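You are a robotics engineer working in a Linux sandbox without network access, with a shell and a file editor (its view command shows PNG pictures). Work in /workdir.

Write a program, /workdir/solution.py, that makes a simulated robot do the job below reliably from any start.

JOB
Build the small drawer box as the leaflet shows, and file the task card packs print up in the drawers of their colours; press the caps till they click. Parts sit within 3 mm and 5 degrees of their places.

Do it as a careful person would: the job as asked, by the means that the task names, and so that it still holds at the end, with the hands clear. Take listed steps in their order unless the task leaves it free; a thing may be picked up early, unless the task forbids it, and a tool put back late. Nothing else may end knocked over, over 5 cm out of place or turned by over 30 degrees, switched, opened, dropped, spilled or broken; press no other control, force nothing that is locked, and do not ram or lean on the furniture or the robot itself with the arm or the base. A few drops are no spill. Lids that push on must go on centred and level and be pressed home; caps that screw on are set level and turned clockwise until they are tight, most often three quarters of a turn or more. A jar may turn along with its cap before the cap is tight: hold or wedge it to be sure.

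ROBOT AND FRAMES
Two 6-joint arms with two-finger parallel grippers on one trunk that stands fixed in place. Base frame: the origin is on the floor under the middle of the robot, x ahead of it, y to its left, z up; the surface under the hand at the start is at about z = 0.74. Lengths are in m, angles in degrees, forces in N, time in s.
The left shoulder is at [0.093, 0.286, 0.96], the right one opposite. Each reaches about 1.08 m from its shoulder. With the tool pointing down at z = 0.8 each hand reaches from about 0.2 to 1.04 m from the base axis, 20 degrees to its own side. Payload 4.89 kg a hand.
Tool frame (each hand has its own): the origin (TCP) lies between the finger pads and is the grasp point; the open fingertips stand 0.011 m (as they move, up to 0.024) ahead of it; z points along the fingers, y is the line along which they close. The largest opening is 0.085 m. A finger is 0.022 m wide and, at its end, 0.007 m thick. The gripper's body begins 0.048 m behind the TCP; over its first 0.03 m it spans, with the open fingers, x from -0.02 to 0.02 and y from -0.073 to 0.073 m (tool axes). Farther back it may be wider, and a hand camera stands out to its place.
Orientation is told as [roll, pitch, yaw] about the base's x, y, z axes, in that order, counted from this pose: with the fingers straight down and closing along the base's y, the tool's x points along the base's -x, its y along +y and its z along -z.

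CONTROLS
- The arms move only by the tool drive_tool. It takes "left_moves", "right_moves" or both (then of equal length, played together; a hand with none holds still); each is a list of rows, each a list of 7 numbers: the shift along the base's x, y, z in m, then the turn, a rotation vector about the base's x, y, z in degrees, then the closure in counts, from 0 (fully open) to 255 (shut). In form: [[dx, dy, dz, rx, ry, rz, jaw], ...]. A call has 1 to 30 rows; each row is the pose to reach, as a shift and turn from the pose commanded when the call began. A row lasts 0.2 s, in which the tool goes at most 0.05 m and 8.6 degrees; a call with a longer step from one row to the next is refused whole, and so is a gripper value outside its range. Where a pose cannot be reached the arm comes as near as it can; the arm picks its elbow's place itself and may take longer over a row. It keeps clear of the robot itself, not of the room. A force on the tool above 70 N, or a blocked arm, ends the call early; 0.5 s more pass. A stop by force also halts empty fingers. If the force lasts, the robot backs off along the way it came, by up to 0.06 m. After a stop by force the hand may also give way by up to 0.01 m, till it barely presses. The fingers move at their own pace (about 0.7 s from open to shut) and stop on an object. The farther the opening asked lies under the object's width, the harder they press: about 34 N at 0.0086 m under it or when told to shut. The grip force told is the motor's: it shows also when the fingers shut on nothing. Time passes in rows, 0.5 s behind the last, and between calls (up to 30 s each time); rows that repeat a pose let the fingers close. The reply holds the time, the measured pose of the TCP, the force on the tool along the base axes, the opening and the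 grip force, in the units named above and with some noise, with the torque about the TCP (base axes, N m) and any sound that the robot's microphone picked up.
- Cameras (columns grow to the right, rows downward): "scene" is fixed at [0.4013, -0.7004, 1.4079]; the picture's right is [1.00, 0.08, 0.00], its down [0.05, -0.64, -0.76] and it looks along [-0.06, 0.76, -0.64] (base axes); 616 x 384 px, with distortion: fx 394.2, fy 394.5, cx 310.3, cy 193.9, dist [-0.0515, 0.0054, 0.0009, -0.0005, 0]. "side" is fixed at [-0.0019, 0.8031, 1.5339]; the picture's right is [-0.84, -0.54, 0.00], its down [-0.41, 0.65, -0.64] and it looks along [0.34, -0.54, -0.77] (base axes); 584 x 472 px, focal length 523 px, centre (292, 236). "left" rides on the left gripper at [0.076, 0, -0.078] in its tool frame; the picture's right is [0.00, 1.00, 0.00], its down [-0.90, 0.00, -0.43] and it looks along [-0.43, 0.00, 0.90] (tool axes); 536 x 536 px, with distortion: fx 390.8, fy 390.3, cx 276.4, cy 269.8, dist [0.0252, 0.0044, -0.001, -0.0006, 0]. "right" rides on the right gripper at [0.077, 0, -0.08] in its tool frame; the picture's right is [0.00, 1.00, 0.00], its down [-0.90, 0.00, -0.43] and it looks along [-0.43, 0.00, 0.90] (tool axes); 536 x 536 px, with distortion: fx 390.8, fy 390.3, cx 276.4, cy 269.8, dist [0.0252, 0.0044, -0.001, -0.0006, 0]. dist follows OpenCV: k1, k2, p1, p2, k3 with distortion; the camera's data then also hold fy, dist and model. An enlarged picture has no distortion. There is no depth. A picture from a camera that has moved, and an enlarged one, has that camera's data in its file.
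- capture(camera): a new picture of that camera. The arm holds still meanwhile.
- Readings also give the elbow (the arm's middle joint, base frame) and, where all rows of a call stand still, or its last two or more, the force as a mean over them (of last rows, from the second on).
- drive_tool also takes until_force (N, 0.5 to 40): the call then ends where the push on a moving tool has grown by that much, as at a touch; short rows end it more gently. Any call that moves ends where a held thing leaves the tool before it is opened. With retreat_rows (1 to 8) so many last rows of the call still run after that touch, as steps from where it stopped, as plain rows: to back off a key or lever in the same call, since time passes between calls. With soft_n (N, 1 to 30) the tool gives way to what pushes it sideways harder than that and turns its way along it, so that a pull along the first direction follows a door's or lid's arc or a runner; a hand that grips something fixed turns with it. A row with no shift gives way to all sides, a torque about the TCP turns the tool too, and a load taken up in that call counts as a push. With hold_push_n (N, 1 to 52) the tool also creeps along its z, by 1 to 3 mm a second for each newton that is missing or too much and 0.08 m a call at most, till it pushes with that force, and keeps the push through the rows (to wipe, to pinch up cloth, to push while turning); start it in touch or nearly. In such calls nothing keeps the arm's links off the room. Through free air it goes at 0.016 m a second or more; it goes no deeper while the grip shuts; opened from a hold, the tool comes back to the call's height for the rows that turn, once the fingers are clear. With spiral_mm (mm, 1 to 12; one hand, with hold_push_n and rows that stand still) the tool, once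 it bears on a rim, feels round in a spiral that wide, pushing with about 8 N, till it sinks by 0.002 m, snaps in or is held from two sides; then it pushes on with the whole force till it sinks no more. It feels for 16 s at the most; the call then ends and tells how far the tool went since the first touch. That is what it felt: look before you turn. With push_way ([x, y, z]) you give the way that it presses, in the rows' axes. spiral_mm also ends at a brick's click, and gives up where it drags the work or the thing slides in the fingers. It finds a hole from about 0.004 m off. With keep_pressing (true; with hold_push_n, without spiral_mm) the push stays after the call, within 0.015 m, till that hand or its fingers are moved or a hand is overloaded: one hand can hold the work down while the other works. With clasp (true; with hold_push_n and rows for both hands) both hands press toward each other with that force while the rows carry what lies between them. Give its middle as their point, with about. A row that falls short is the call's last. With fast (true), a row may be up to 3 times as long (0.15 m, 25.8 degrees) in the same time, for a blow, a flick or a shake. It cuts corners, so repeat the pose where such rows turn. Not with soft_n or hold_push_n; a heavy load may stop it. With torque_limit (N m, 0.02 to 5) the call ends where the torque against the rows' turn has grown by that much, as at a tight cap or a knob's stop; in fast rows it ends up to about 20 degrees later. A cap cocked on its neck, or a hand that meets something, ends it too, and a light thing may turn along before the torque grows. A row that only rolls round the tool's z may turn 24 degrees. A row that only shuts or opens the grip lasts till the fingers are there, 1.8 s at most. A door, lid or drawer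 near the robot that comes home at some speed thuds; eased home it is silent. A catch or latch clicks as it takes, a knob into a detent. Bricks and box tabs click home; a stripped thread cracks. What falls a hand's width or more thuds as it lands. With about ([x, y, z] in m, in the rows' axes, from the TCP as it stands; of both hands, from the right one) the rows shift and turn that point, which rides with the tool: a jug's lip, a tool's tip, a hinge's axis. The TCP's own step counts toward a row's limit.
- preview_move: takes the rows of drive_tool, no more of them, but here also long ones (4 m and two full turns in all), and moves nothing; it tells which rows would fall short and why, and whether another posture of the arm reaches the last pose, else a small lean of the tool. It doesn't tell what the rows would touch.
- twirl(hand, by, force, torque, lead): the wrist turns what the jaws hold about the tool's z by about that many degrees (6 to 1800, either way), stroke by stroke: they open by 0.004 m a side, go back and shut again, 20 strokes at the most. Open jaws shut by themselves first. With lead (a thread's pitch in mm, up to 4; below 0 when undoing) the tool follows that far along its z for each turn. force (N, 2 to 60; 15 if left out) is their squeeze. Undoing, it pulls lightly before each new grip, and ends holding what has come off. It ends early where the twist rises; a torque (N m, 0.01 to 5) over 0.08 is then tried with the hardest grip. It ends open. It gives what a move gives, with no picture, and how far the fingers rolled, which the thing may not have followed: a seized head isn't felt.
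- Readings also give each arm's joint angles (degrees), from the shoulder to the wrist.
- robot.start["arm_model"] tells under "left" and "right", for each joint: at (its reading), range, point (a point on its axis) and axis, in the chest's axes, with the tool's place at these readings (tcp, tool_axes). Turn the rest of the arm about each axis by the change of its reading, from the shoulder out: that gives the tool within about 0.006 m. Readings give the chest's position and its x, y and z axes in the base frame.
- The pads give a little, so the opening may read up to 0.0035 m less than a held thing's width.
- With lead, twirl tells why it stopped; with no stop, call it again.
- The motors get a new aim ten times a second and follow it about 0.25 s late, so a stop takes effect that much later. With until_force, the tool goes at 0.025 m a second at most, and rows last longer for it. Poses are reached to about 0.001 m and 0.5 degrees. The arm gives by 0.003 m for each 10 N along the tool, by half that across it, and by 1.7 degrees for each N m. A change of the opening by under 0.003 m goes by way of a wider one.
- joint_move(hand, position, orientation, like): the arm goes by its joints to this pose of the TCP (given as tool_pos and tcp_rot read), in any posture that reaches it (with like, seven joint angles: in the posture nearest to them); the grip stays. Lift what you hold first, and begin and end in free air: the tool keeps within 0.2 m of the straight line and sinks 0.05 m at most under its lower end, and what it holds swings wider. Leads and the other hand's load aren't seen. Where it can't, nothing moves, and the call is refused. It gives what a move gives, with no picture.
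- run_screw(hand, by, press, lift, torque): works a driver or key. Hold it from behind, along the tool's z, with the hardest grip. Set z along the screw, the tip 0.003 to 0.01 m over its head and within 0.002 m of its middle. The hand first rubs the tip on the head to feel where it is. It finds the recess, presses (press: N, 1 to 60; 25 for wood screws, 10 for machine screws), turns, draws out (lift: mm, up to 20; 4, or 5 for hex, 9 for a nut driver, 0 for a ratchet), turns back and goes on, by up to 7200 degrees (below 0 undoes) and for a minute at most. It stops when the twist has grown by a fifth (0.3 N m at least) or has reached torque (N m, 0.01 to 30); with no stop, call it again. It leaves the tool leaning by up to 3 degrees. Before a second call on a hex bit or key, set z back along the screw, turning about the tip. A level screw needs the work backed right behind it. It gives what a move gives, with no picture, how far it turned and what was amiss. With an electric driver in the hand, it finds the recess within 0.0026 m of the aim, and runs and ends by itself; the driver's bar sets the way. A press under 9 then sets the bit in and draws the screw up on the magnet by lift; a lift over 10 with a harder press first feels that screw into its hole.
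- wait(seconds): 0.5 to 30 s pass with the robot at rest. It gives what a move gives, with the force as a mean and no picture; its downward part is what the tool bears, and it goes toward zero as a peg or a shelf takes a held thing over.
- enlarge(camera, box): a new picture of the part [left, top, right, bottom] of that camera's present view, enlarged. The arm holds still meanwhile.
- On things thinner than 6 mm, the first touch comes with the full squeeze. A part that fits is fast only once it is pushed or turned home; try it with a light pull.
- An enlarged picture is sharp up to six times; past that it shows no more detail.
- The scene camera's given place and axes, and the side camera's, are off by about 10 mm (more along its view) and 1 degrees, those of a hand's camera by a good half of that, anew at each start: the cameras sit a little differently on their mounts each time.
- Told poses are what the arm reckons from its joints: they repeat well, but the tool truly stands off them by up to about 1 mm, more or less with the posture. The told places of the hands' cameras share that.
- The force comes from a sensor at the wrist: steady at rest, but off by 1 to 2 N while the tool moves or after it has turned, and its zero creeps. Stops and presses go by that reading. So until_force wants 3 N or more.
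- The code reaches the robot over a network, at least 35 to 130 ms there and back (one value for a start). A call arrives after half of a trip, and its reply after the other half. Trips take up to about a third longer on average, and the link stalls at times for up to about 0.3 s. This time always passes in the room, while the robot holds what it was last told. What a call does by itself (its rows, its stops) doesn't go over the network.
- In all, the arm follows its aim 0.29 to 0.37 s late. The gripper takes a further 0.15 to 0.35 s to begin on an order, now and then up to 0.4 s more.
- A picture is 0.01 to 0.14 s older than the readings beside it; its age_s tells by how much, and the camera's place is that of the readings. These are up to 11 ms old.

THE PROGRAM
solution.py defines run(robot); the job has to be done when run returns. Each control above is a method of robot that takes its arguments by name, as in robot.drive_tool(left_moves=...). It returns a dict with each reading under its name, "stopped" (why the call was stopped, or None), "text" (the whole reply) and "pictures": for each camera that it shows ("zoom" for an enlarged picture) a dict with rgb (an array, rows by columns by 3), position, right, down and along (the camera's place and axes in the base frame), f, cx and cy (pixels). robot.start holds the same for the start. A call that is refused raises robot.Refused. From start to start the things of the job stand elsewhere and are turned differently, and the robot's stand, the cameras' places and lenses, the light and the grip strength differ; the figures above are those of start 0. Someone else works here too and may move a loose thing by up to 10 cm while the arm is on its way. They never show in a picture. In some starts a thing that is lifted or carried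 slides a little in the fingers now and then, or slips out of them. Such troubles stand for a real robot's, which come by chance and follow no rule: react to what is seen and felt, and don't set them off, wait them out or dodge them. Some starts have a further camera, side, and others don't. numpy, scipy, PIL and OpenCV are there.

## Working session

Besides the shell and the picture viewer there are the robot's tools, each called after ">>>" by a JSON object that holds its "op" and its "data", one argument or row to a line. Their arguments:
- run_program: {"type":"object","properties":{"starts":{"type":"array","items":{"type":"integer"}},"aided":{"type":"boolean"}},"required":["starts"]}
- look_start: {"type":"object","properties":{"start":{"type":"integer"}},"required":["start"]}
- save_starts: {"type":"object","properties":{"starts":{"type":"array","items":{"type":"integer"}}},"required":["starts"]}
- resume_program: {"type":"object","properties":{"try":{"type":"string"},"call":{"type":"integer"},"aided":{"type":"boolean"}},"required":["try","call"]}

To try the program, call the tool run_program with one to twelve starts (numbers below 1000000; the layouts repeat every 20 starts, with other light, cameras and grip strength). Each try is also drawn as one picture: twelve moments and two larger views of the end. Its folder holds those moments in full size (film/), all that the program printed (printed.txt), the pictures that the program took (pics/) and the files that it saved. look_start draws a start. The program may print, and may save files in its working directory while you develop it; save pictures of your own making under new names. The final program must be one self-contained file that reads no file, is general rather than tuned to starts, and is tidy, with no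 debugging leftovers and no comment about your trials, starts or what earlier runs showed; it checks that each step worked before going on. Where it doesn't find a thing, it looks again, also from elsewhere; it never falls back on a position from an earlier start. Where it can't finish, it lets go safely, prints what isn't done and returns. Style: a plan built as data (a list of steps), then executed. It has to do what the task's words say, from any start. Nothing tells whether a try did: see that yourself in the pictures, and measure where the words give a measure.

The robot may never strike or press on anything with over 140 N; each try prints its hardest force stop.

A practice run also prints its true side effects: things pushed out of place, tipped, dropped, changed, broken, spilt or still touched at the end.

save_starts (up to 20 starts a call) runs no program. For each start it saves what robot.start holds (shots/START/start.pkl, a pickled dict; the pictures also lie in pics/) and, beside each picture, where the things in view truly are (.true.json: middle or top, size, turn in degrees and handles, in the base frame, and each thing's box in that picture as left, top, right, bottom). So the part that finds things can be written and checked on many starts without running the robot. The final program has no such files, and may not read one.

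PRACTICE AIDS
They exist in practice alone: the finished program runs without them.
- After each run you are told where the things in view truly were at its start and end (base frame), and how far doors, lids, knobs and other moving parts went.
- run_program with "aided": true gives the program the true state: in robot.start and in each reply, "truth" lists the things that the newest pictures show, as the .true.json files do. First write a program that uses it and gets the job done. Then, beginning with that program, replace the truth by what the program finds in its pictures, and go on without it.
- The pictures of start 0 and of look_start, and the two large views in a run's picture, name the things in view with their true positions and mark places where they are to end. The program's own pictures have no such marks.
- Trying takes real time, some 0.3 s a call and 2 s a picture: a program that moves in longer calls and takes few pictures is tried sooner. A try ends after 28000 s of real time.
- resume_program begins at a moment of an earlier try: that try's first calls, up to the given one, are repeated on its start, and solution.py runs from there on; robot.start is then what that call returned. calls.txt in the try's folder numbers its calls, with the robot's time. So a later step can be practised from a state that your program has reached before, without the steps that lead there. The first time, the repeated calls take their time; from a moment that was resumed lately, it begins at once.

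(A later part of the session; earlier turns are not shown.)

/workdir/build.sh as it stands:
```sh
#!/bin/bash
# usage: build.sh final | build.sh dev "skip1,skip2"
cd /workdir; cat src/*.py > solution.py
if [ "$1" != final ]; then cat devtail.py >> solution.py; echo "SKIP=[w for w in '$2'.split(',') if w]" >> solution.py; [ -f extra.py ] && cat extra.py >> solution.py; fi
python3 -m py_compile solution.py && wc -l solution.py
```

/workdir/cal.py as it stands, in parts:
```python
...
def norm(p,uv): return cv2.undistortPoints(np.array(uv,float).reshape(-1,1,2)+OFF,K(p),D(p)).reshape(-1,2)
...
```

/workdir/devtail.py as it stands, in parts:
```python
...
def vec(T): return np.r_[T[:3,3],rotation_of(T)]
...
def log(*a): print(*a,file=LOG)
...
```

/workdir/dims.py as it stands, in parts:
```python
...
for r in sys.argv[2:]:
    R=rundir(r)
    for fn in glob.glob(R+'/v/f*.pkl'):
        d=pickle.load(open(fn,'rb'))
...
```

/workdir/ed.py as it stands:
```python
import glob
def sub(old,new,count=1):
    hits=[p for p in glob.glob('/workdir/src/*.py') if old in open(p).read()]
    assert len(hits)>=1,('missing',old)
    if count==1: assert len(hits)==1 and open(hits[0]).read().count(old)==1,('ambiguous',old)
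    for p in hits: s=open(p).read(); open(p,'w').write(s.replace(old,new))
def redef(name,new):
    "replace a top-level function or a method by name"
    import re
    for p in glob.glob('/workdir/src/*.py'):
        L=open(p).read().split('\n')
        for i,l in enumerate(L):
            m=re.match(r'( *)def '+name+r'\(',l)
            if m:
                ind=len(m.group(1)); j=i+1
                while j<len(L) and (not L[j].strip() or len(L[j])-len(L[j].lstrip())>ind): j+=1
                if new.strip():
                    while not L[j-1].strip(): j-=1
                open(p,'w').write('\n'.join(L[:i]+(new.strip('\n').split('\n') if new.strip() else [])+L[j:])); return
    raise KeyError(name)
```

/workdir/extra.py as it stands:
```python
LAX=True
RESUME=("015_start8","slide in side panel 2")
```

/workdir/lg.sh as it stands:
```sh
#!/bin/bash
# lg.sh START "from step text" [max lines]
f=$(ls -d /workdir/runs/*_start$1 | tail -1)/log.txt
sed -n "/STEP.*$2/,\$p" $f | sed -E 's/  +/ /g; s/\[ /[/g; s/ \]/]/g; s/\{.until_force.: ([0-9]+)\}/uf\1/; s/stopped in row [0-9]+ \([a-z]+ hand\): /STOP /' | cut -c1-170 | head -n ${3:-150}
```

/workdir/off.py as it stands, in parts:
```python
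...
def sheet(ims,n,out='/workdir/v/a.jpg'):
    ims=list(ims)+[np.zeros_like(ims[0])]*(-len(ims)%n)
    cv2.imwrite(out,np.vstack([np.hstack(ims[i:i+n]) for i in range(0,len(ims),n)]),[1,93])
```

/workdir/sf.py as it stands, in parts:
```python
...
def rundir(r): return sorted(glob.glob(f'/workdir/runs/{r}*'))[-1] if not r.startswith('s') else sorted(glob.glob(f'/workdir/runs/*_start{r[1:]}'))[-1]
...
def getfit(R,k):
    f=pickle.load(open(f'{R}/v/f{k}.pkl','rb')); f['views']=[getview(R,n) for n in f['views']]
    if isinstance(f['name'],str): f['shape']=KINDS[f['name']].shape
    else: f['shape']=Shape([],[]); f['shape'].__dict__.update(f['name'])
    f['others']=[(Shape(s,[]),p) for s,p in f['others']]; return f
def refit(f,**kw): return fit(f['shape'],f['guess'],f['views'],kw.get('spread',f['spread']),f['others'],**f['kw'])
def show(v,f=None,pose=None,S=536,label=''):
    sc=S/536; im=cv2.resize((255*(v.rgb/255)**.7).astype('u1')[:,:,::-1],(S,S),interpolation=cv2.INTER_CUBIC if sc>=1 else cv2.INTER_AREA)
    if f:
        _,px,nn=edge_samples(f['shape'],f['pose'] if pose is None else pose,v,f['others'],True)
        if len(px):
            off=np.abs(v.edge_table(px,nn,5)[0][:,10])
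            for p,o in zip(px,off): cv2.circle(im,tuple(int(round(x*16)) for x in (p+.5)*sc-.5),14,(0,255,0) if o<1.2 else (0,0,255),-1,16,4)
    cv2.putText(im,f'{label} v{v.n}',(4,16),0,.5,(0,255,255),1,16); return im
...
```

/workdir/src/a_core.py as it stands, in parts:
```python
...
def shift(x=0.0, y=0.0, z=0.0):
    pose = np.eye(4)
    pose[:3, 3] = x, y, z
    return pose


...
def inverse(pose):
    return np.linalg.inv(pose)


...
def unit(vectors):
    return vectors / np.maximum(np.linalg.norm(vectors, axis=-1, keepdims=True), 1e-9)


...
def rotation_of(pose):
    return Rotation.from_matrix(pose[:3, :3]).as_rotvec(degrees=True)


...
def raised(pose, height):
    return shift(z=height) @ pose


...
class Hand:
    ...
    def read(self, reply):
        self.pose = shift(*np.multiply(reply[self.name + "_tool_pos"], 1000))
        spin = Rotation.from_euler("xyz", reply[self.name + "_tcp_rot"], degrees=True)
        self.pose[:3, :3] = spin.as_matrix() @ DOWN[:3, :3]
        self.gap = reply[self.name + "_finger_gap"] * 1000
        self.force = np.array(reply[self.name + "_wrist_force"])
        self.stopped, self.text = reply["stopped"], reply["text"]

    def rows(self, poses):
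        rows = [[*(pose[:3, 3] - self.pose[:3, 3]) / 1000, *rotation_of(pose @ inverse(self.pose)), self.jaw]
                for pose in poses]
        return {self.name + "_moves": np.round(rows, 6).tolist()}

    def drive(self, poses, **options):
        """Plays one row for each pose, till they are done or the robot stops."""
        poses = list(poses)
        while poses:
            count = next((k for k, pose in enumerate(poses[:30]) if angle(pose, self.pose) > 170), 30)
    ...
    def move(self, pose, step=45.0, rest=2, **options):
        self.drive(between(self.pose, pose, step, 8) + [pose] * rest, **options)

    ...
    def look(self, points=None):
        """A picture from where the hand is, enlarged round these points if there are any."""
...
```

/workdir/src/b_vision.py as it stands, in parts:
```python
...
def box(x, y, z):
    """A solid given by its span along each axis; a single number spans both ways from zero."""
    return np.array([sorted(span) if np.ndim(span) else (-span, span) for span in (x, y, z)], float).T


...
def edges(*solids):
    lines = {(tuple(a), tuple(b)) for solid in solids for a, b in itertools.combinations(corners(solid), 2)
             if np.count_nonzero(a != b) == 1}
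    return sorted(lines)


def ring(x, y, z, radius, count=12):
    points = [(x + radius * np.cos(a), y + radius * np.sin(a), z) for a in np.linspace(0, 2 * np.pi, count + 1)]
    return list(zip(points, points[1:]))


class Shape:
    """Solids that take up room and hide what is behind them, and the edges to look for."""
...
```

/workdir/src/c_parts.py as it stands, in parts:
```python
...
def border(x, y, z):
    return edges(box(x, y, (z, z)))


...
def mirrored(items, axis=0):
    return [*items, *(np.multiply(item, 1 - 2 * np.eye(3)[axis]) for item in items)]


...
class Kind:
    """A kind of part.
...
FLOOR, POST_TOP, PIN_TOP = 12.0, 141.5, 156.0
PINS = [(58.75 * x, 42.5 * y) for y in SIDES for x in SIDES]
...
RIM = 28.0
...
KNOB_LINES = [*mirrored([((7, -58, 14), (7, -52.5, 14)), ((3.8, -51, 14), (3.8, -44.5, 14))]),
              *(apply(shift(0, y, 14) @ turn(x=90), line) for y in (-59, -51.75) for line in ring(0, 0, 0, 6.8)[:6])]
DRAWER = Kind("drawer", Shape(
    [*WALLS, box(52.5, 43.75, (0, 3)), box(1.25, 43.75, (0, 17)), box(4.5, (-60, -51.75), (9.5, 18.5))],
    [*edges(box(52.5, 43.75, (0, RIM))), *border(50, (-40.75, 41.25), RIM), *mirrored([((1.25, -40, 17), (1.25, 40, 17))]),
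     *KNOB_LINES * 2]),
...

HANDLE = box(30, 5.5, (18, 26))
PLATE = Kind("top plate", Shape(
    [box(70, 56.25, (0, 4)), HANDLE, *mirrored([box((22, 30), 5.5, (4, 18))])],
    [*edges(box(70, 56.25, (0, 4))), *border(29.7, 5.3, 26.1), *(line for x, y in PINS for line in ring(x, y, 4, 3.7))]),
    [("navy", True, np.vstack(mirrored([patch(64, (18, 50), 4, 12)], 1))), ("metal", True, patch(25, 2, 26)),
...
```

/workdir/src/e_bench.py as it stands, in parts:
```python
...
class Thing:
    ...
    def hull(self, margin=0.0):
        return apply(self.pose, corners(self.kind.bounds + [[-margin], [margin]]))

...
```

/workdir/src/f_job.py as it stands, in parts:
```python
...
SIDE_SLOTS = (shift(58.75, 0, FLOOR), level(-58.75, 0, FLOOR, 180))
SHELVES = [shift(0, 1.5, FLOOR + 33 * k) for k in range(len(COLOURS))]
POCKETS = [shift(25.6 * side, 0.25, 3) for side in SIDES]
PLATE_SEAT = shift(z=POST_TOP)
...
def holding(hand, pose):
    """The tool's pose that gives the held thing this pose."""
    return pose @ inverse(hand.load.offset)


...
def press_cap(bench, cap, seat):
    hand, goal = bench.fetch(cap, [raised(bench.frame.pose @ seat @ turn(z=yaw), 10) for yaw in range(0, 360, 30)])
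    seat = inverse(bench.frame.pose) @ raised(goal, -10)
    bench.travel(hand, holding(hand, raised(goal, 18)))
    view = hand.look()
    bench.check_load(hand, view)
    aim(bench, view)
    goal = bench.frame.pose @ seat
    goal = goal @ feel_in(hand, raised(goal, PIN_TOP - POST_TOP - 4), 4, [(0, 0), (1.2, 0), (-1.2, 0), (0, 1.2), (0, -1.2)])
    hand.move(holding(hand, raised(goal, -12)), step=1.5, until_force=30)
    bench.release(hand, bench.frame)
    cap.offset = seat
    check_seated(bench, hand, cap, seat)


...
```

View /workdir/v/a.jpg

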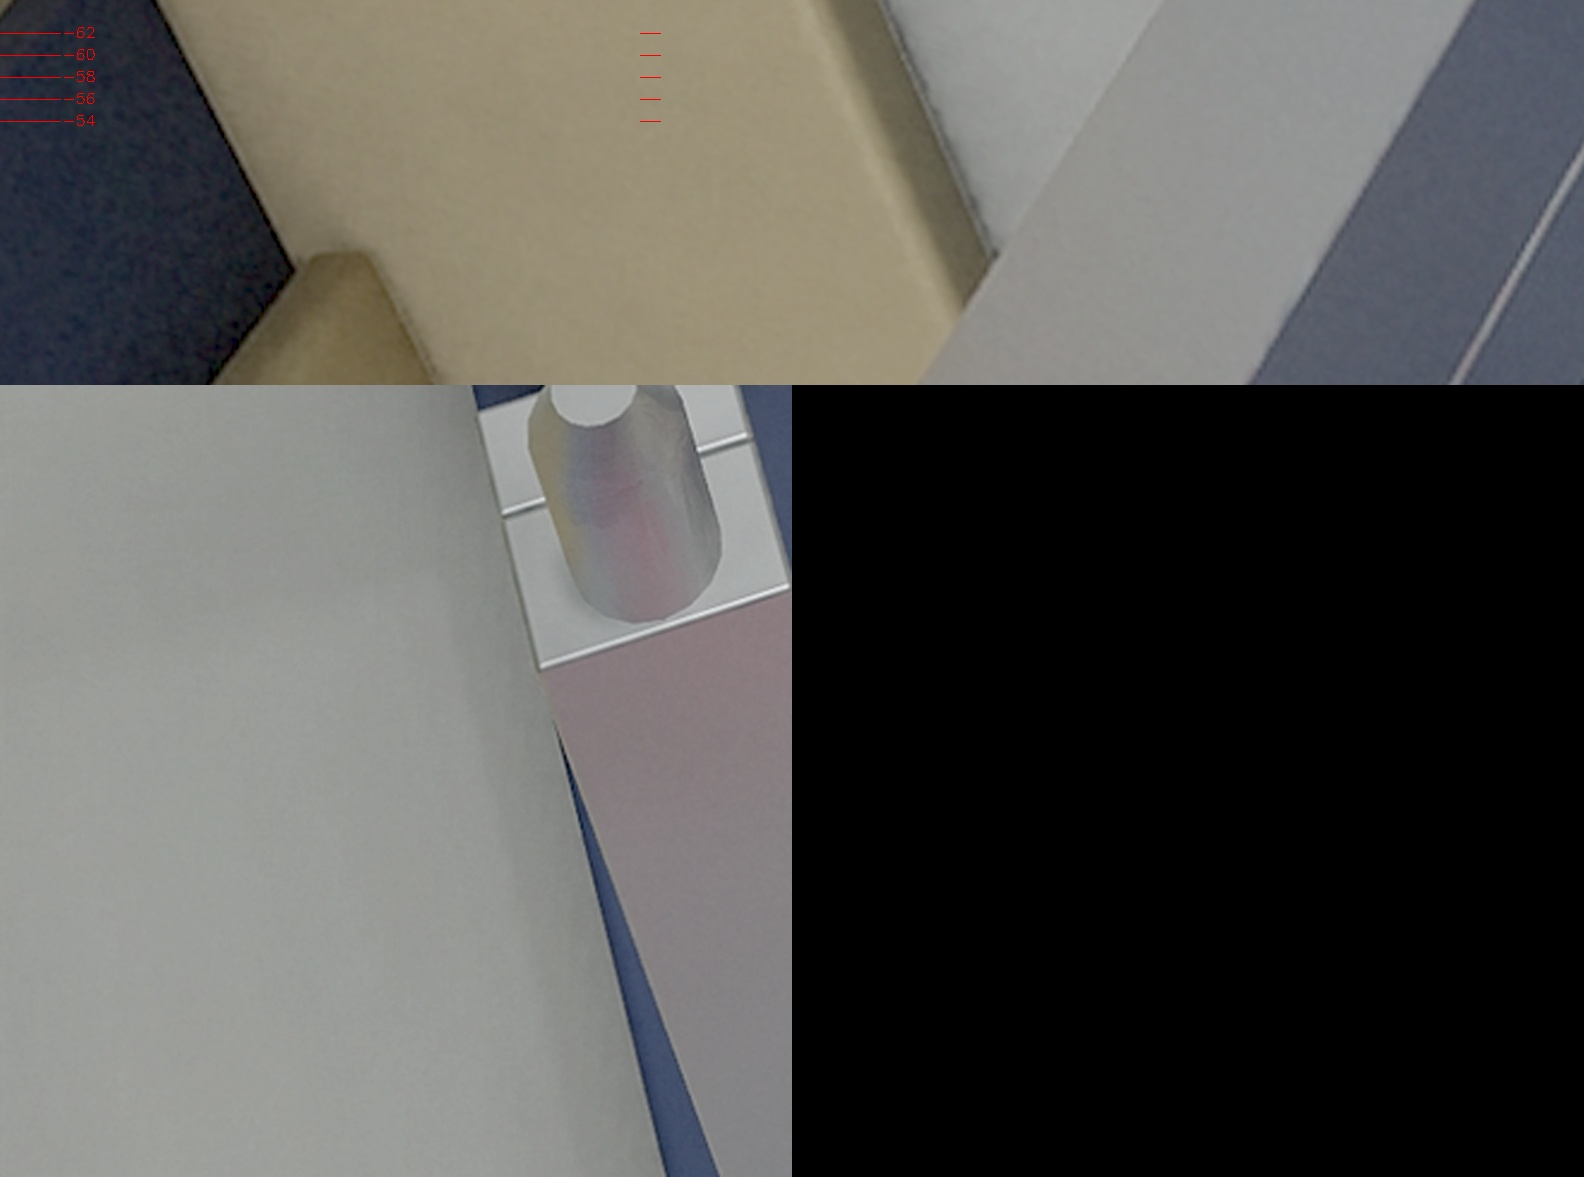

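```bash
cd /workdir && python3 - <<'EOF'
import cv2,glob,numpy as np
a=cv2.imread('runs/004_start4/pics/028_zoom.png')[40:260,40:440]
a=cv2.resize((255*(a/255)**.5).astype('u1'),None,fx=2.3,fy=2.3,interpolation=cv2.INTER_CUBIC)
b=cv2.imread('runs/004_start4/pics/029_zoom.png')[::-1,::-1]; b=cv2.resize((255*(b/255)**.55).astype('u1')[250:470,:290],None,fx=2.3,fy=2.3,interpolation=cv2.INTER_CUBIC)
cv2.imwrite('v/a.jpg',np.hstack([a,b]))
EOF
```

```text
(no output)
```

View /workdir/v/a.jpg

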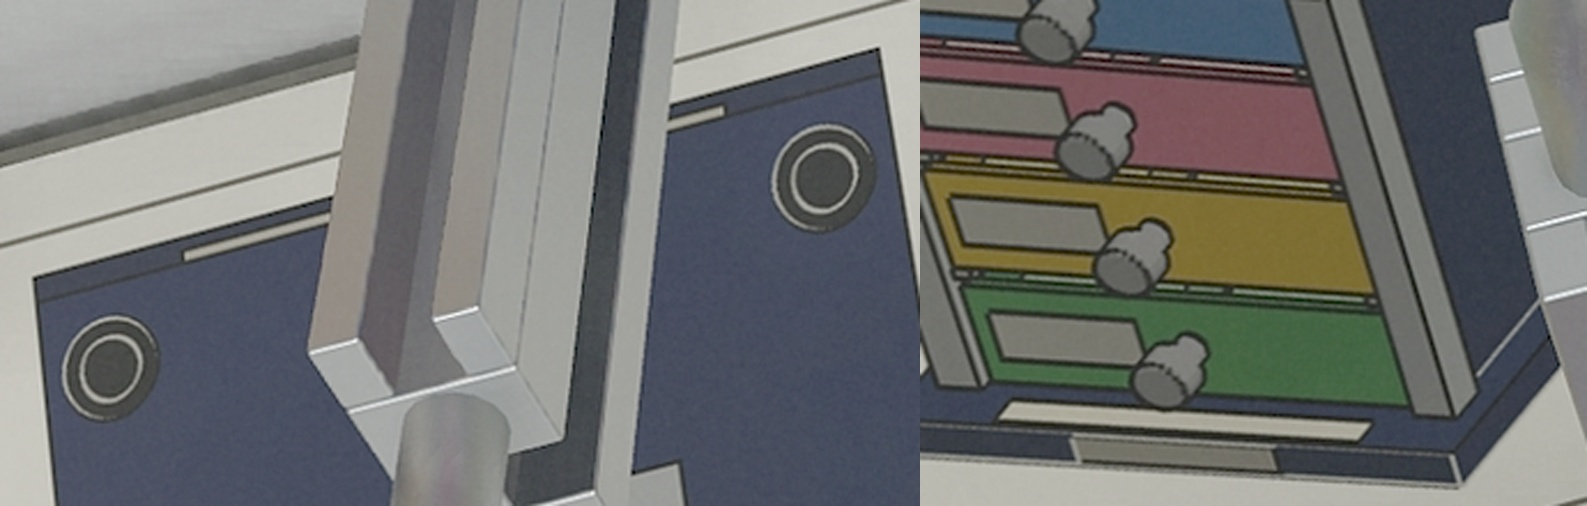

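```bash
cd /workdir && python3 - <<'EOF'
from ed import *
sub('SHELVES = [shift(0, 1.5, FLOOR + 33 * k)','SHELVES = [shift(z=FLOOR + 33 * k)')
sub('POCKETS = [shift(25.6 * side, 0.25, 3)','POCKETS = [shift(25.5 * side, 0, 4)')
sub('box(52.5, 43.75, (0, 3)), box(1.25, 43.75, (0, 17)), box(4.5, (-60, -51.75), (9.5, 18.5))','box(52.5, 43.75, (0, 4)), box(1.25, 43.75, (0, 17)), box(4.5, (-61.25, -51.75), (9.5, 18.5))')
sub('for y in (-59, -51.75)','for y in (-61.25, -51.75)')
sub('*border(50, (-40.75, 41.25), RIM)','*border(49.75, (-40.75, 41.25), RIM)')
redef('rows','''
    def rows(self, poses):
        rows, spin = [], np.zeros(3)
        for pose in poses:
            short = rotation_of(pose @ inverse(self.pose))
            spin = min(short, short - 360 * unit(short), key=lambda way: np.linalg.norm(way - spin))
            rows.append([*(pose[:3, 3] - self.pose[:3, 3]) / 1000, *spin, self.jaw])
        return {self.name + "_moves": np.round(rows, 6).tolist()}
''')
sub('''    hand.move(holding(hand, raised(goal, -12)), step=1.5, until_force=30)
''','''    hand.look(cap.hull(15))
    for z in range(5, -8, -1):
        hand.move(holding(hand, raised(goal, z)), step=1.5, until_force=30)
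        if z % 3 == 0:
            hand.look(cap.hull(15))
''')
EOF
./build.sh dev "drawer,pack"
```

```text
1515 solution.py
```

>>> {"op": "resume_program", "data": {
  "try": "015_start8",
  "call": 144,
  "aided": true
}}

```text
start 8: the program ran to its end; ended at 588 s after 230 calls; force stops 1, the hardest at 72 N; side effects: none; picture: runs/022_start8/film.png
truly, at the start (base frame, m): drawer box frame middle [0.631, 0.156, 0.818], turned 84.0 degrees; side panel middle [0.635, 0.026, 0.81], turned -90.0 degrees; side panel middle [0.635, -0.054, 0.81], turned -90.0 degrees; back panel middle [0.635, -0.012, 0.81], turned -90.0 degrees; green card drawer middle [0.566, 0.38, 0.76], turned -90.0 degrees; green task card pack middle [0.379, -0.063, 0.755], turned -84.0 degrees; green task card pack middle [0.463, 0.145, 0.749], turned 32.0 degrees; yellow card drawer middle [0.433, 0.579, 0.76], turned -113.0 degrees; yellow task card pack middle [0.483, -0.215, 0.755], turned 92.0 degrees; yellow task card pack middle [0.531, -0.054, 0.755], turned 100.0 degrees; pink card drawer middle [0.566, 0.53, 0.76], turned -90.0 degrees; pink task card pack middle [0.423, -0.341, 0.749], turned 87.0 degrees; pink task card pack middle [0.675, -0.106, 0.755], turned -107.0 degrees; blue card drawer middle [0.393, 0.426, 0.76], turned -101.0 degrees; blue task card pack middle [0.547, -0.319, 0.749], turned -81.0 degrees; blue task card pack middle [0.52, -0.133, 0.755], turned -88.0 degrees
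truly, at the end (base frame, m): drawer box frame middle [0.613, 0.166, 0.818], turned -90.0 degrees; side panel middle [0.613, 0.22, 0.816], turned -90.0 degrees; side panel middle [0.613, 0.112, 0.816], turned 90.0 degrees; back panel middle [0.66, 0.166, 0.816], turned 0.0 degrees; green card drawer middle [0.566, 0.38, 0.76], turned -90.0 degrees; green task card pack middle [0.379, -0.063, 0.755], turned -84.0 degrees; green task card pack middle [0.426, 0.018, 0.755], turned 33.0 degrees; yellow card drawer middle [0.433, 0.579, 0.76], turned -113.0 degrees; yellow task card pack middle [0.483, -0.215, 0.755], turned 92.0 degrees; yellow task card pack middle [0.531, -0.054, 0.755], turned 100.0 degrees; pink card drawer middle [0.566, 0.53, 0.76], turned -90.0 degrees; pink task card pack middle [0.423, -0.341, 0.749], turned 87.0 degrees; pink task card pack middle [0.675, -0.106, 0.755], turned -107.0 degrees; blue card drawer middle [0.393, 0.426, 0.76], turned -101.0 degrees; blue task card pack middle [0.547, -0.319, 0.749], turned -81.0 degrees; blue task card pack middle [0.52, -0.133, 0.755], turned -88.0 degrees
```

```bash
cd /workdir && ./lg.sh 8 "top plate" 110 | grep -v " approach [lr]\| rise [lr]\|agree"
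```

```text
STEP set the top plate on the pins t=61 cpu=2 call=27
 #28 route l [330.3 620. 1080.] F[-0.1 0.2 0.3] g84.8 
 #31 route r [681.2 47.3 1039.7] F[2.2 0.7 1.] g84.8 
 #34 route r [588.7 165.3 1040.7] F[0.9 0. -0.5] g84.8 
 fit6 measure_frame frame v[5, 6] s=0.88 n=1389 d=[-0.5 -1. -0.4 0. -0. 0.1] at [611.7 166.7 739.3]
 #37 route r [677.9 -213.9 845.3] F[0.2 0.3 -0.6] g84.8 
 fit7 approach plate v[7] s=0.88 n=270 d=[0.8 -0.3 0.1 0.7 0.4 -0.1] at [677.3 -213. 745.7]
 fit8 stays plate v[8] s=0.87 n=206 d=[0.3 -0. 0.8 -0. -0.2 0.1] at [677. -212.9 746.5]
 #43 fetch r [676.7 -212.3 782.4] F[0.2 -0.1 0.1] g12.0 
 #44 fetch r [677.1 -213.2 811.2] F[-0.8 0.2 -1.6] g12.0 
 #45 route r [611.5 167.6 941.3] F[-3. -0.6 -3.4] g12.0 
 fit9 measure plate v[9] s=0.82 n=153 d=[0. -0.5 -0.7 -0.1 -0.4 0.] at [610.9 167.5 905.2]
 fit10 measure plate v[9] s=0.85 n=159 d=[-9.5 -0.5 0.7 -0.1 9.6 0.] at [610.9 167.4 905.2]
 #47 feel_in r [612.2 166.7 945.4] F[-0.6 -0.3 -1.2] g12.0 uf10 
 #48 feel_in r [612.5 166.3 939.2] F[0.1 0.6 -0.2] g12.0 uf8 
 #49 feel_in r [612.6 166. 936.] F[0.1 -0.7 -1.] g12.0 uf8 
 #50 feel_in r [611.9 167. 932.5] F[-0.9 0.5 -0.9] g12.0 uf8 
 #51 feel_in r [612.2 166.2 925.1] F[0.2 0.2 -1.1] g12.0 uf5 
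 #52 fit_plate r [612.2 167. 917.6] F[0.4 -0.7 2.8] g12.0 uf8 STOP the force on the tool changed by as much as was asked; the 
 #53 release r [612.2 166.9 917.6] F[-0.1 -0.1 0.8] g26.0 
 fit11 check_seated plate v[10] s=0.90 n=255 d=[-0.3 0.5 0.4 -0.5 0.4 -0.] at [612.1 167. 881.2]
STEP press on cap 1 t=127 cpu=9 call=56
 #57 route r [330.1 -619.7 1080.4] F[3.4 0.6 3.] g85.3 
 #59 route l [491.1 275.4 833.6] F[0. 2. 0.7] g84.8 
 fit12 approach cap v[11] s=0.93 n=55 d=[-0.5 -0.2 -0.1 -0.2 -0. 0.] at [491.5 275.7 740.5]
 fit13 stays cap v[12] s=0.07 n=4 d=[1.1 0.9 0.3 -0.1 0.1 0.] at [491.9 274.3 740.8]
 #68 route l [493.5 322.6 1040.6] F[-0.1 0.2 0.3] g84.8 
 #71 route l [494.4 107.9 1039.6] F[-0.1 -1.2 1.2] g84.8 
 #74 route l [347.8 189.8 1040.] F[0.5 -0.5 1.9] g85.3 
 fit14 spot cap v[15, 14, 13] s=0.83 n=150 d=[0.2 0.5 -2.9 0.2 -0.3 0.] at [416.2 220.5 740.1]
 fit15 spot cap v[15, 13] s=0.17 n=21 d=[-3.2 -0.7 -2. -0.3 0. -0.] at [323.3 9.2 741.]
 fit16 spot cap v[15] s=0.12 n=5 d=[0. 1.5 0.7 -0. -0. 0.] at [159.5 271.8 743.7]
 #77 route l [415.6 220.4 903.] F[-0.2 -1.2 -0.3] g84.8 
 #78 route l [416.6 220.6 833.1] F[0. -1.3 -0.4] g84.8 
 fit17 approach cap v[16] s=0.92 n=56 d=[-0.2 0.2 0.6 -0.1 0.2 -0.] at [415.9 220.7 740.7]
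 fit18 stays cap v[17] s=0.92 n=57 d=[0. 0.2 -0.4 0.1 0.2 0.] at [416. 220.8 740.4]
 #84 fetch l [415.9 220.6 768.5] F[-0.2 -0.1 0.5] g16.0 
 #85 fetch l [415.7 220.5 798.8] F[-0.5 -0.1 -0.1] g16.0 
 #86 route l [654.4 108.3 940.9] F[0.2 -0.2 0.2] g16.0 
 fit19 measure cap v[18] s=0.68 n=32 d=[0.1 -0. -0. -0.1 0.6 0.] at [654.4 108.2 912.5]
 fit20 aim frame v[18] s=0.96 n=23 d=[0.8 0.9 0.1 0. -0. -0.1] at [612.6 166. 739.4]
 #88 feel_in l [655.1 107.5 938.] F[-0.1 -0.1 0.] g16.0 uf10 
 #89 feel_in l [655. 107.6 931.9] F[0.4 0.3 -0.2] g16.0 uf8 
 #90 feel_in l [654.3 106.9 927.8] F[0.3 -0.2 -0.3] g16.0 uf8 
 #91 feel_in l [655.2 107.6 924.8] F[-0.2 0.2 -0.1] g16.0 uf8 
 #92 feel_in l [654.8 107.2 919.8] F[-0.3 -0.1 0.1] g16.0 uf5 
 #94 press_cap l [654.5 107.3 918.9] F[-0.2 0.1 -0.1] g16.0 uf30 
 #95 press_cap l [655.1 107.2 916.9] F[-0.3 0.5 -0.2] g16.0 uf30 
 #96 press_cap l [654.7 107.2 916.5] F[0.1 -0.2 -0.2] g16.0 uf30 
 #98 press_cap l [654.9 107.2 916.3] F[0. 0.1 2.7] g16.0 uf30 
 #99 press_cap l [655. 106.8 916.1] F[-0.5 0.2 6.6] g16.0 uf30 
 #100 press_cap l [654.6 107.5 915.3] F[-1.6 0.6 11.] g15.5 uf30 {'heard': 'snap'} 
 #102 press_cap l [654.9 107.3 915.2] F[-2.8 1.2 16.8] g15.5 uf30 
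 #103 press_cap l [655.3 107.4 914.2] F[-3. -0.1 21.3] g15.5 uf30 
 #104 press_cap l [655.3 107.3 911.1] F[-1.3 2.1 23.4] g15.5 uf30 
 #106 press_cap l [655.4 107.2 910.7] F[-1.4 1.9 26.2] g15.5 uf30 
 #107 press_cap l [655.4 107.2 910.6] F[1.2 1.7 29.4] g15.5 uf30 
 #108 press_cap l [655.5 107.2 910.6] F[2.2 0.6 35.7] g15.5 uf30 
 #110 press_cap l [655.5 107.2 910.5] F[0.4 1.7 45.9] g15.5 uf30 
 #111 release l [655.7 107.5 910.7] F[-0.1 0.1 0.1] g29.3 
 fit21 check_seated cap v[24] s=0.76 n=47 d=[-0.1 0.2 2.3 -0.1 -0.1 0.] at [655.1 107.5 887.2]
STEP press on cap 2 t=263 cpu=13 call=114
 #116 route l [710.2 427.9 834.] F[0. 0.2 0.7] g84.8 
 fit22 approach cap v[25] s=0.94 n=59 d=[0.6 0.2 -0. 0. -0. -0.] at [698.5 428.6 740.9]
 fit23 stays cap v[26] s=0.98 n=57 d=[-0.1 -0.1 -0.3 0. -0.2 0.] at [698.4 428.5 740.6]
 #122 fetch l [710.5 427.1 768.2] F[-0.1 0.1 0.4] g15.5 
 #123 fetch l [710.6 426.9 798.3] F[0. 0.2 -0.1] g15.5 
 #124 route l [668.4 224.8 941.1] F[-0.2 -0.1 -0.5] g15.5 
 fit24 measure cap v[27] s=0.67 n=33 d=[1.5 -0.1 -1.3 -0.2 -4.3 0.] at [657.3 224.7 912.2]
 fit25 aim frame v[27] s=1.00 n=12 d=[0.5 -0.1 0. 0. 0. 0.1] at [612.5 165.6 739.4]
 #126 feel_in l [668. 224.9 936.2] F[0. -0.4 0.2] g15.5 uf10 
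 #127 feel_in l [667. 224.3 932.1] F[0.2 0.1 0.1] g15.5 uf8 
 #128 feel_in l [668.9 224.6 927.3] F[0.1 -0.5 -0.1] g15.5 uf8 
 #129 feel_in l [667.6 224.7 925.3] F[0.1 -0.1 -0.2] g15.5 uf8 
 #130 feel_in l [668.3 224.4 919.1] F[1.2 0.2 -0.3] g15.5 uf5 
 #132 press_cap l [668.2 224.1 918.1] F[1.8 1.7 0.1] g15.5 uf30 
 #133 press_cap l [668.1 224.9 916.7] F[2.4 -0.6 -0.3] g15.5 uf30 
 #134 press_cap l [667.9 224.8 916.1] F[2.4 0.8 0.] g15.5 uf30 
 #136 press_cap l [667.8 224.7 915.7] F[2.2 1.8 1.6] g15.5 uf30 
 #137 press_cap l [667.9 224.5 915.2] F[1.8 2.5 5.3] g15.5 uf30 
 #138 press_cap l [668.1 225.2 914.] F[-1. 3.8 10.5] g15.5 uf30 {'heard': 'snap'} 
 #140 press_cap l [668.1 224.9 914.] F[-0.1 6. 15.1] g15.5 uf30 
 #141 press_cap l [668.1 224.9 913.9] F[-1.1 6.4 22.4] g15.5 uf30 
 #142 press_cap l [668.4 225. 912.6] F[-3.1 8.8 28.5] g15.5 uf30 
 #144 press_cap l [668.1 224.9 912.6] F[-2.8 10.8 37.7] g15.5 uf30 
 #145 press_cap l [668.5 224.9 912.6] F[-4.5 11. 50.1] g15.5 uf30 
 #146 press_cap l [668.4 224.7 912.5] F[-4.8 13.1 62.5] g15.5 uf30 
```

```bash
cd /workdir && ./lg.sh 8 "cap 2" 210 | grep  "fit[0-9]\|heard\|STOP\|STEP\|FAIL"; S=400 python3 sf.py 022 9 11 18 20 v19 v21 v23 21 25 v28 v30 26; for k in cap plate; do python3 dims.py $k 022; done
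```

```text
STEP press on cap 2 t=263 cpu=13 call=114
 fit22 approach cap v[25] s=0.94 n=59 d=[0.6 0.2 -0. 0. -0. -0.] at [698.5 428.6 740.9]
 fit23 stays cap v[26] s=0.98 n=57 d=[-0.1 -0.1 -0.3 0. -0.2 0.] at [698.4 428.5 740.6]
 fit24 measure cap v[27] s=0.67 n=33 d=[1.5 -0.1 -1.3 -0.2 -4.3 0.] at [657.3 224.7 912.2]
 fit25 aim frame v[27] s=1.00 n=12 d=[0.5 -0.1 0. 0. 0. 0.1] at [612.5 165.6 739.4]
 #138 press_cap l [668.1 225.2 914.] F[-1. 3.8 10.5] g15.5 uf30 {'heard': 'snap'} 
 #148 press_cap l [669. 224.6 912.7] F[-1.3 0.9 1.9] g15.5 uf30 STOP the force on the tool passed its limit at 72 N (the readings {'heard': 'pop'} 
 #150 rise l [669.6 225.4 976.6] F[-0.5 -0.1 -0.6] g29.5 {'heard': 'snap'} 
 fit26 check_seated cap v[33] s=0.93 n=57 d=[0.3 0.3 2.4 -0.2 0.1 0.] at [655.1 224.7 887.3]
STEP press on cap 3 t=367 cpu=15 call=152
 fit27 approach cap v[34] s=0.94 n=58 d=[-0.2 -0.5 -0.4 0.1 -0. -0.] at [646.9 269.4 740.4]
 fit28 stays cap v[35] s=0.74 n=43 d=[0.1 0.3 -0.2 0.2 -0.1 0.] at [646.8 269.1 740.1]
 fit29 measure cap v[36] s=0.86 n=38 d=[-0. -0.2 -0. 0.1 -0.1 0.] at [569.9 106.5 913.1]
 fit30 aim frame v[36] s=0.86 n=304 d=[-0.6 -0.1 0.1 0. -0. 0.2] at [612.4 166.1 739.5]
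 #176 press_cap l [563.6 107. 915.9] F[-2.2 0.7 12.] g16.0 uf30 {'heard': 'snap'} 
 fit31 check_seated cap v[42] s=0.81 n=50 d=[0.1 -0.5 2. 0.2 -0.1 0.] at [569.7 107. 887.]
STEP press on cap 4 t=481 cpu=16 call=190
 fit32 approach cap v[43] s=0.87 n=52 d=[0. 0.4 0.3 -0.1 0.1 0.] at [723.5 483.7 740.7]
 fit33 stays cap v[44] s=0.90 n=54 d=[-0.1 -0.1 -0.3 -0.3 0.1 0.] at [723.4 483.9 740.4]
 fit34 measure cap v[45] s=0.83 n=38 d=[-0.1 0.2 -0.5 -0.5 -0.1 -0.] at [569.8 224.8 913.3]
 fit35 aim frame v[45] s=0.86 n=320 d=[0.5 0.6 -0. 0.1 -0. -0.1] at [612.9 165.7 739.5]
 #214 press_cap l [569.2 224.4 915.7] F[-2.5 2.1 10.2] g15.5 uf30 {'heard': 'snap'} 
 #225 release l [570.5 224.6 910.] F[-0.8 0.2 1.2] g29.3 {'heard': 'pop'} 
 #226 rise l [566.9 224. 957.5] F[-0.1 0.1 -0.5] g29.3 {'heard': 'snap'} 
 fit36 check_seated cap v[51] s=0.82 n=49 d=[0.3 0. 2.4 -0. 0. 0.] at [569.9 224. 887.4]
STEP take the hands away t=567 cpu=18 call=228
cap 16 z0:+0.06(3) z12:-0.05(26) z15:-0.00(21)
plate 0 
```

View /workdir/v/a.jpg

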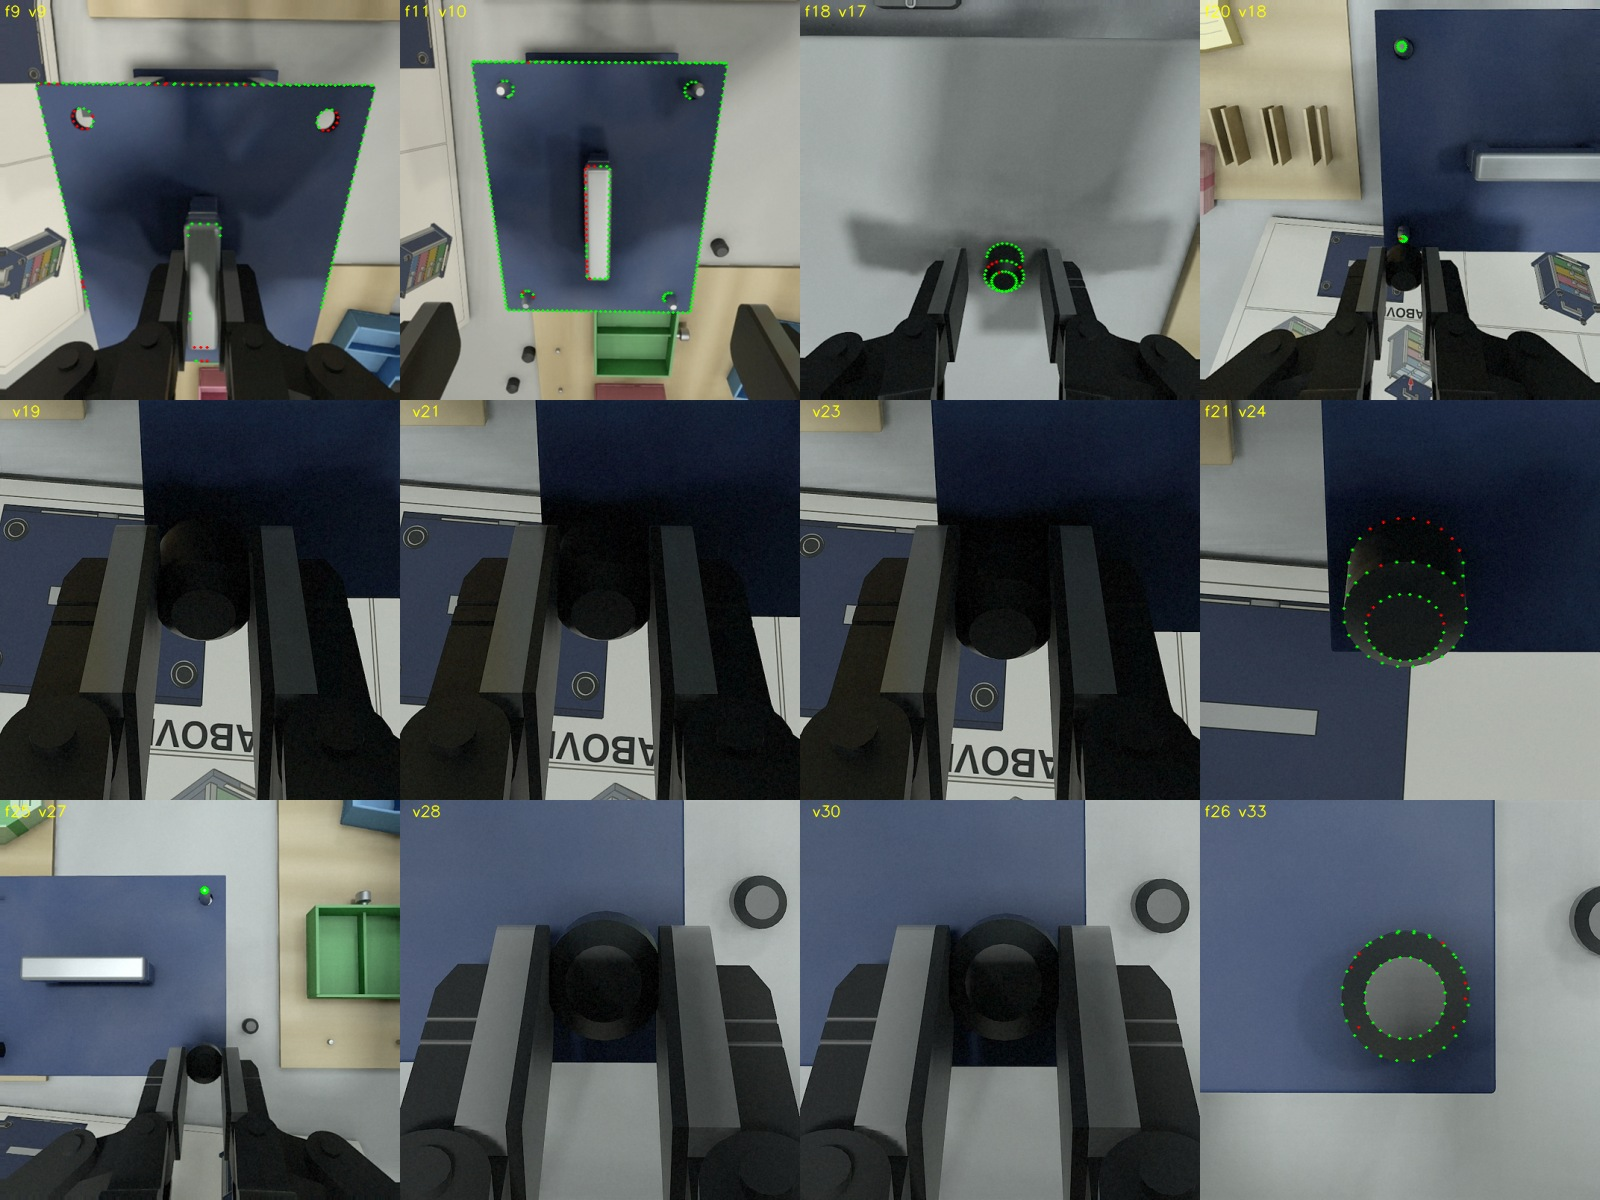

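```bash
cd /workdir && python3 - <<'EOF'
s=open('dims.py').read()
s=s.replace("    R=rundir(r)\n","    R=rundir(r); N0=0 if 'find the parts' not in open(R+'/log.txt').read() else 14\n").replace("<14","<N0").replace(">=14",">=N0")
open('dims.py','w').write(s)
from ed import *
sub('''HANDLE = box(30, 5.5, (18, 26))
PLATE = Kind("top plate", Shape(
    [box(70, 56.25, (0, 4)), HANDLE, *mirrored([box((22, 30), 5.5, (4, 18))])],
    [*edges(box(70, 56.25, (0, 4))), *border(29.7, 5.3, 26.1), *(line for x, y in PINS for line in ring(x, y, 4, 3.7))]),''','''LID = box(70, 56.25, (0, 5))
PLATE = Kind("top plate", Shape(
    [LID, box(30, 6, (19, 27)), *mirrored([box((22, 30), 5.5, (5, 19))])],
    [*edges(LID), *border(29.7, 5.7, 27.1), *(line for x, y in PINS for line in ring(x, y, 5, 3.7))]),''')
EOF
python3 dims.py plate 022; python3 dims.py frame 022 021 019 015;  python3 dims.py drawer 021 019; cat > /tmp/t.py <<'EOF'
__name__='x'; exec(open('sf.py').read())
R=rundir('022'); ims=[]
for k in (7,8,9,11):
    f=getfit(R,k); r=refit(f); print(r.support,vec(r.pose)); ims+=[show(v,f,r.pose,S=800)[100:700] for v in f['views']]
sheet(ims[:2],2)
EOF
python3 /tmp/t.py
```

```text
plate 5 x29.7:+0.14(9) x70:+0.02(64) y5.7:+0.13(30) y56.25:-0.29(75) z5:-0.05(4) z27.1:-0.21(4)
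frame 17 x45:+0.09(69) x53.5:-0.00(1148) x56.5:-0.09(217) x58.5:-0.00(60) x61:-0.17(210) x64:-0.09(918) x70:-0.06(440) y-60:-0.03(346) y-58.5:+0.34(296) y-48.5:-0.41(304) y-46:+0.10(679) y-39:+0.03(77) y-34:-0.09(441) y34:+0.00(377) y39:-0.16(81) y45.25:+0.17(73) y49.75:+0.02(80) y54:-0.08(401) y60:-0.14(237) z0:+1.69(4) z12:-0.92(39) z12.2:-0.11(28) z141.5:-0.16(92) z156:-0.51(65)
drawer 20 x1.25:+0.09(553) x3.8:+0.05(46) x7:+0.03(93) x49.75:-0.06(521) x52.5:+0.04(477) y-61.25:+0.05(28) y-51.75:+0.07(140) y-43.75:+0.05(453) y-40.75:-0.07(329) y41.25:-0.23(114) y43.75:+0.12(85) z0:-0.26(16) z28:-0.36(20)
0.9188311688311688 [ 677.32 -213.22  744.78    0.67    0.06 -178.21]
0.799163179916318 [ 677.22 -213.17  745.5     0.32   -0.4  -178.22]
0.7675675675675676 [611.08 167.51 904.26  -0.96   0.05 -89.63]
0.9475524475524476 [612.19 167.03 880.13  -0.18   0.81 -89.79]
```

View /workdir/v/a.jpg

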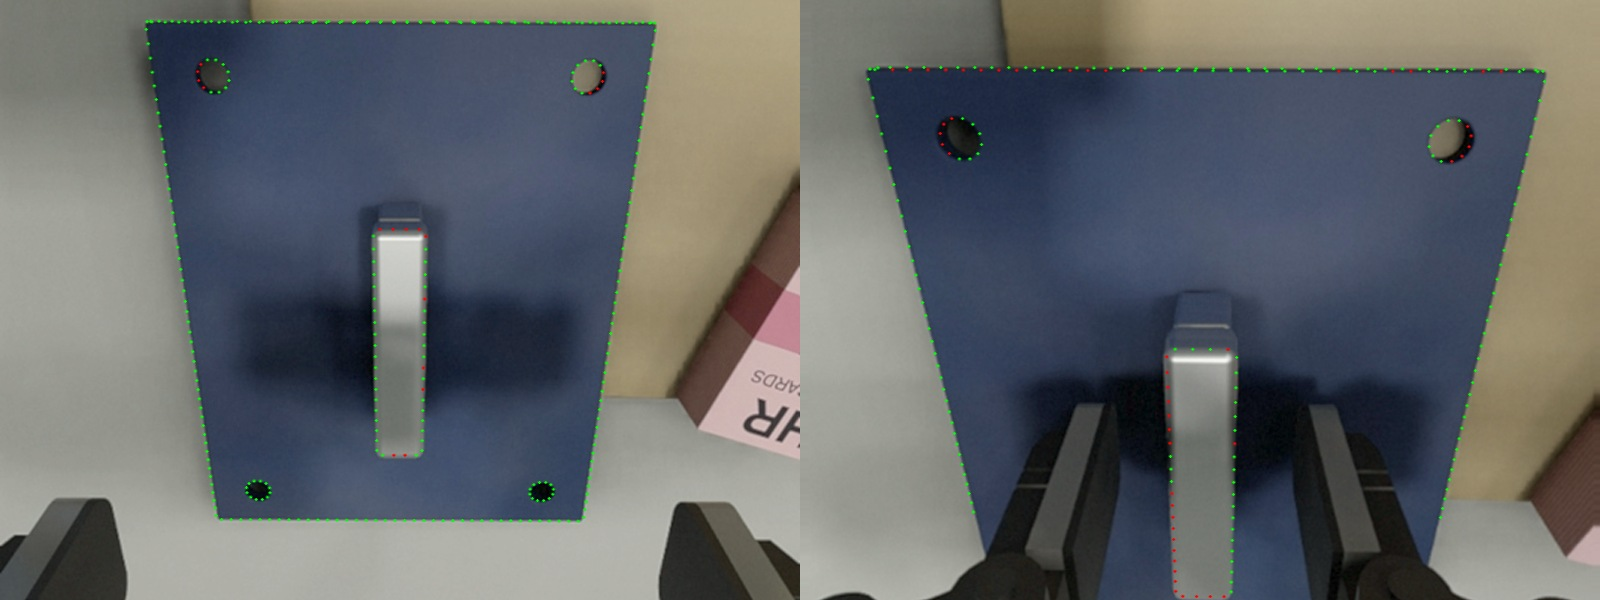

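```bash
cd /workdir && cat > /tmp/t.py <<'EOF'
__name__='x'; exec(open('sf.py').read())
R=rundir('022'); F=[getfit(R,k) for k in (7,8,9,11)]
for t,top,hx,hr in ((4,26,30,3.7),(5,27,30,3.7),(4,26,30,4),(4,24,30,3.7),(4,28,30,3.7),(5,25,30,3.7)):
    LID=box(70,56,(0,t))
    sh=Shape([LID, box(30, 5.5, (19, top-1)), *mirrored([box((22, 30), 5.5, (5, 19))])],
    [*edges(LID), *border(hx, 6, top-1), *(line for x, y in PINS for line in ring(x, y, t, hr))])
    print(t,top,hx,hr)
    for f in F:
        f['shape']=sh; r=refit(f); print('  ',round(r.support,2),vec(r.pose))
EOF
python3 /tmp/t.py
```

```text
4 26 30 3.7
   0.96 [ 677.23 -213.21  746.31    0.11    0.01 -178.21]
   0.91 [ 676.94 -213.26  746.87    0.15   -0.   -178.18]
   0.78 [611.17 167.46 905.67  -1.17   0.12 -89.63]
   0.87 [612.07 166.93 881.68  -0.07   0.29 -89.81]
5 27 30 3.7
   0.96 [ 677.25 -213.21  745.3     0.1     0.01 -178.21]
   0.83 [ 677.15 -213.26  745.83    0.01   -0.01 -178.2 ]
   0.76 [611.15 167.6  904.66  -1.21   0.09 -89.61]
   0.86 [612.07 166.97 880.67  -0.09   0.27 -89.81]
4 26 30 4
   0.97 [ 677.22 -213.2   746.28    0.13    0.   -178.24]
   0.95 [ 676.95 -213.26  746.88    0.11    0.   -178.19]
   0.83 [611.17 167.44 905.68  -1.2    0.06 -89.67]
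   0.87 [612.07 166.92 881.71  -0.08   0.28 -89.82]
4 24 30 3.7
   0.96 [ 677.23 -213.22  746.31    0.12    0.05 -178.21]
   0.89 [ 676.94 -213.27  746.88    0.15    0.   -178.19]
   0.79 [611.16 167.44 905.68  -1.13   0.1  -89.64]
   0.87 [612.13 166.93 881.66  -0.21   0.43 -89.8 ]
4 28 30 3.7
   0.96 [ 677.23 -213.2   746.28    0.13   -0.02 -178.22]
   0.91 [ 676.94 -213.23  746.84    0.16   -0.12 -178.18]
   0.8 [611.16 167.42 905.67  -1.11   0.1  -89.64]
   0.88 [612.03 166.93 881.67   0.02   0.17 -89.81]
5 25 30 3.7
   0.97 [ 677.25 -213.22  745.29    0.12    0.05 -178.21]
   0.83 [ 677.16 -213.27  745.83    0.01   -0.02 -178.22]
   0.75 [611.11 167.58 904.68  -1.08   0.07 -89.61]
   0.87 [612.12 166.96 880.64  -0.2    0.42 -89.8 ]
```

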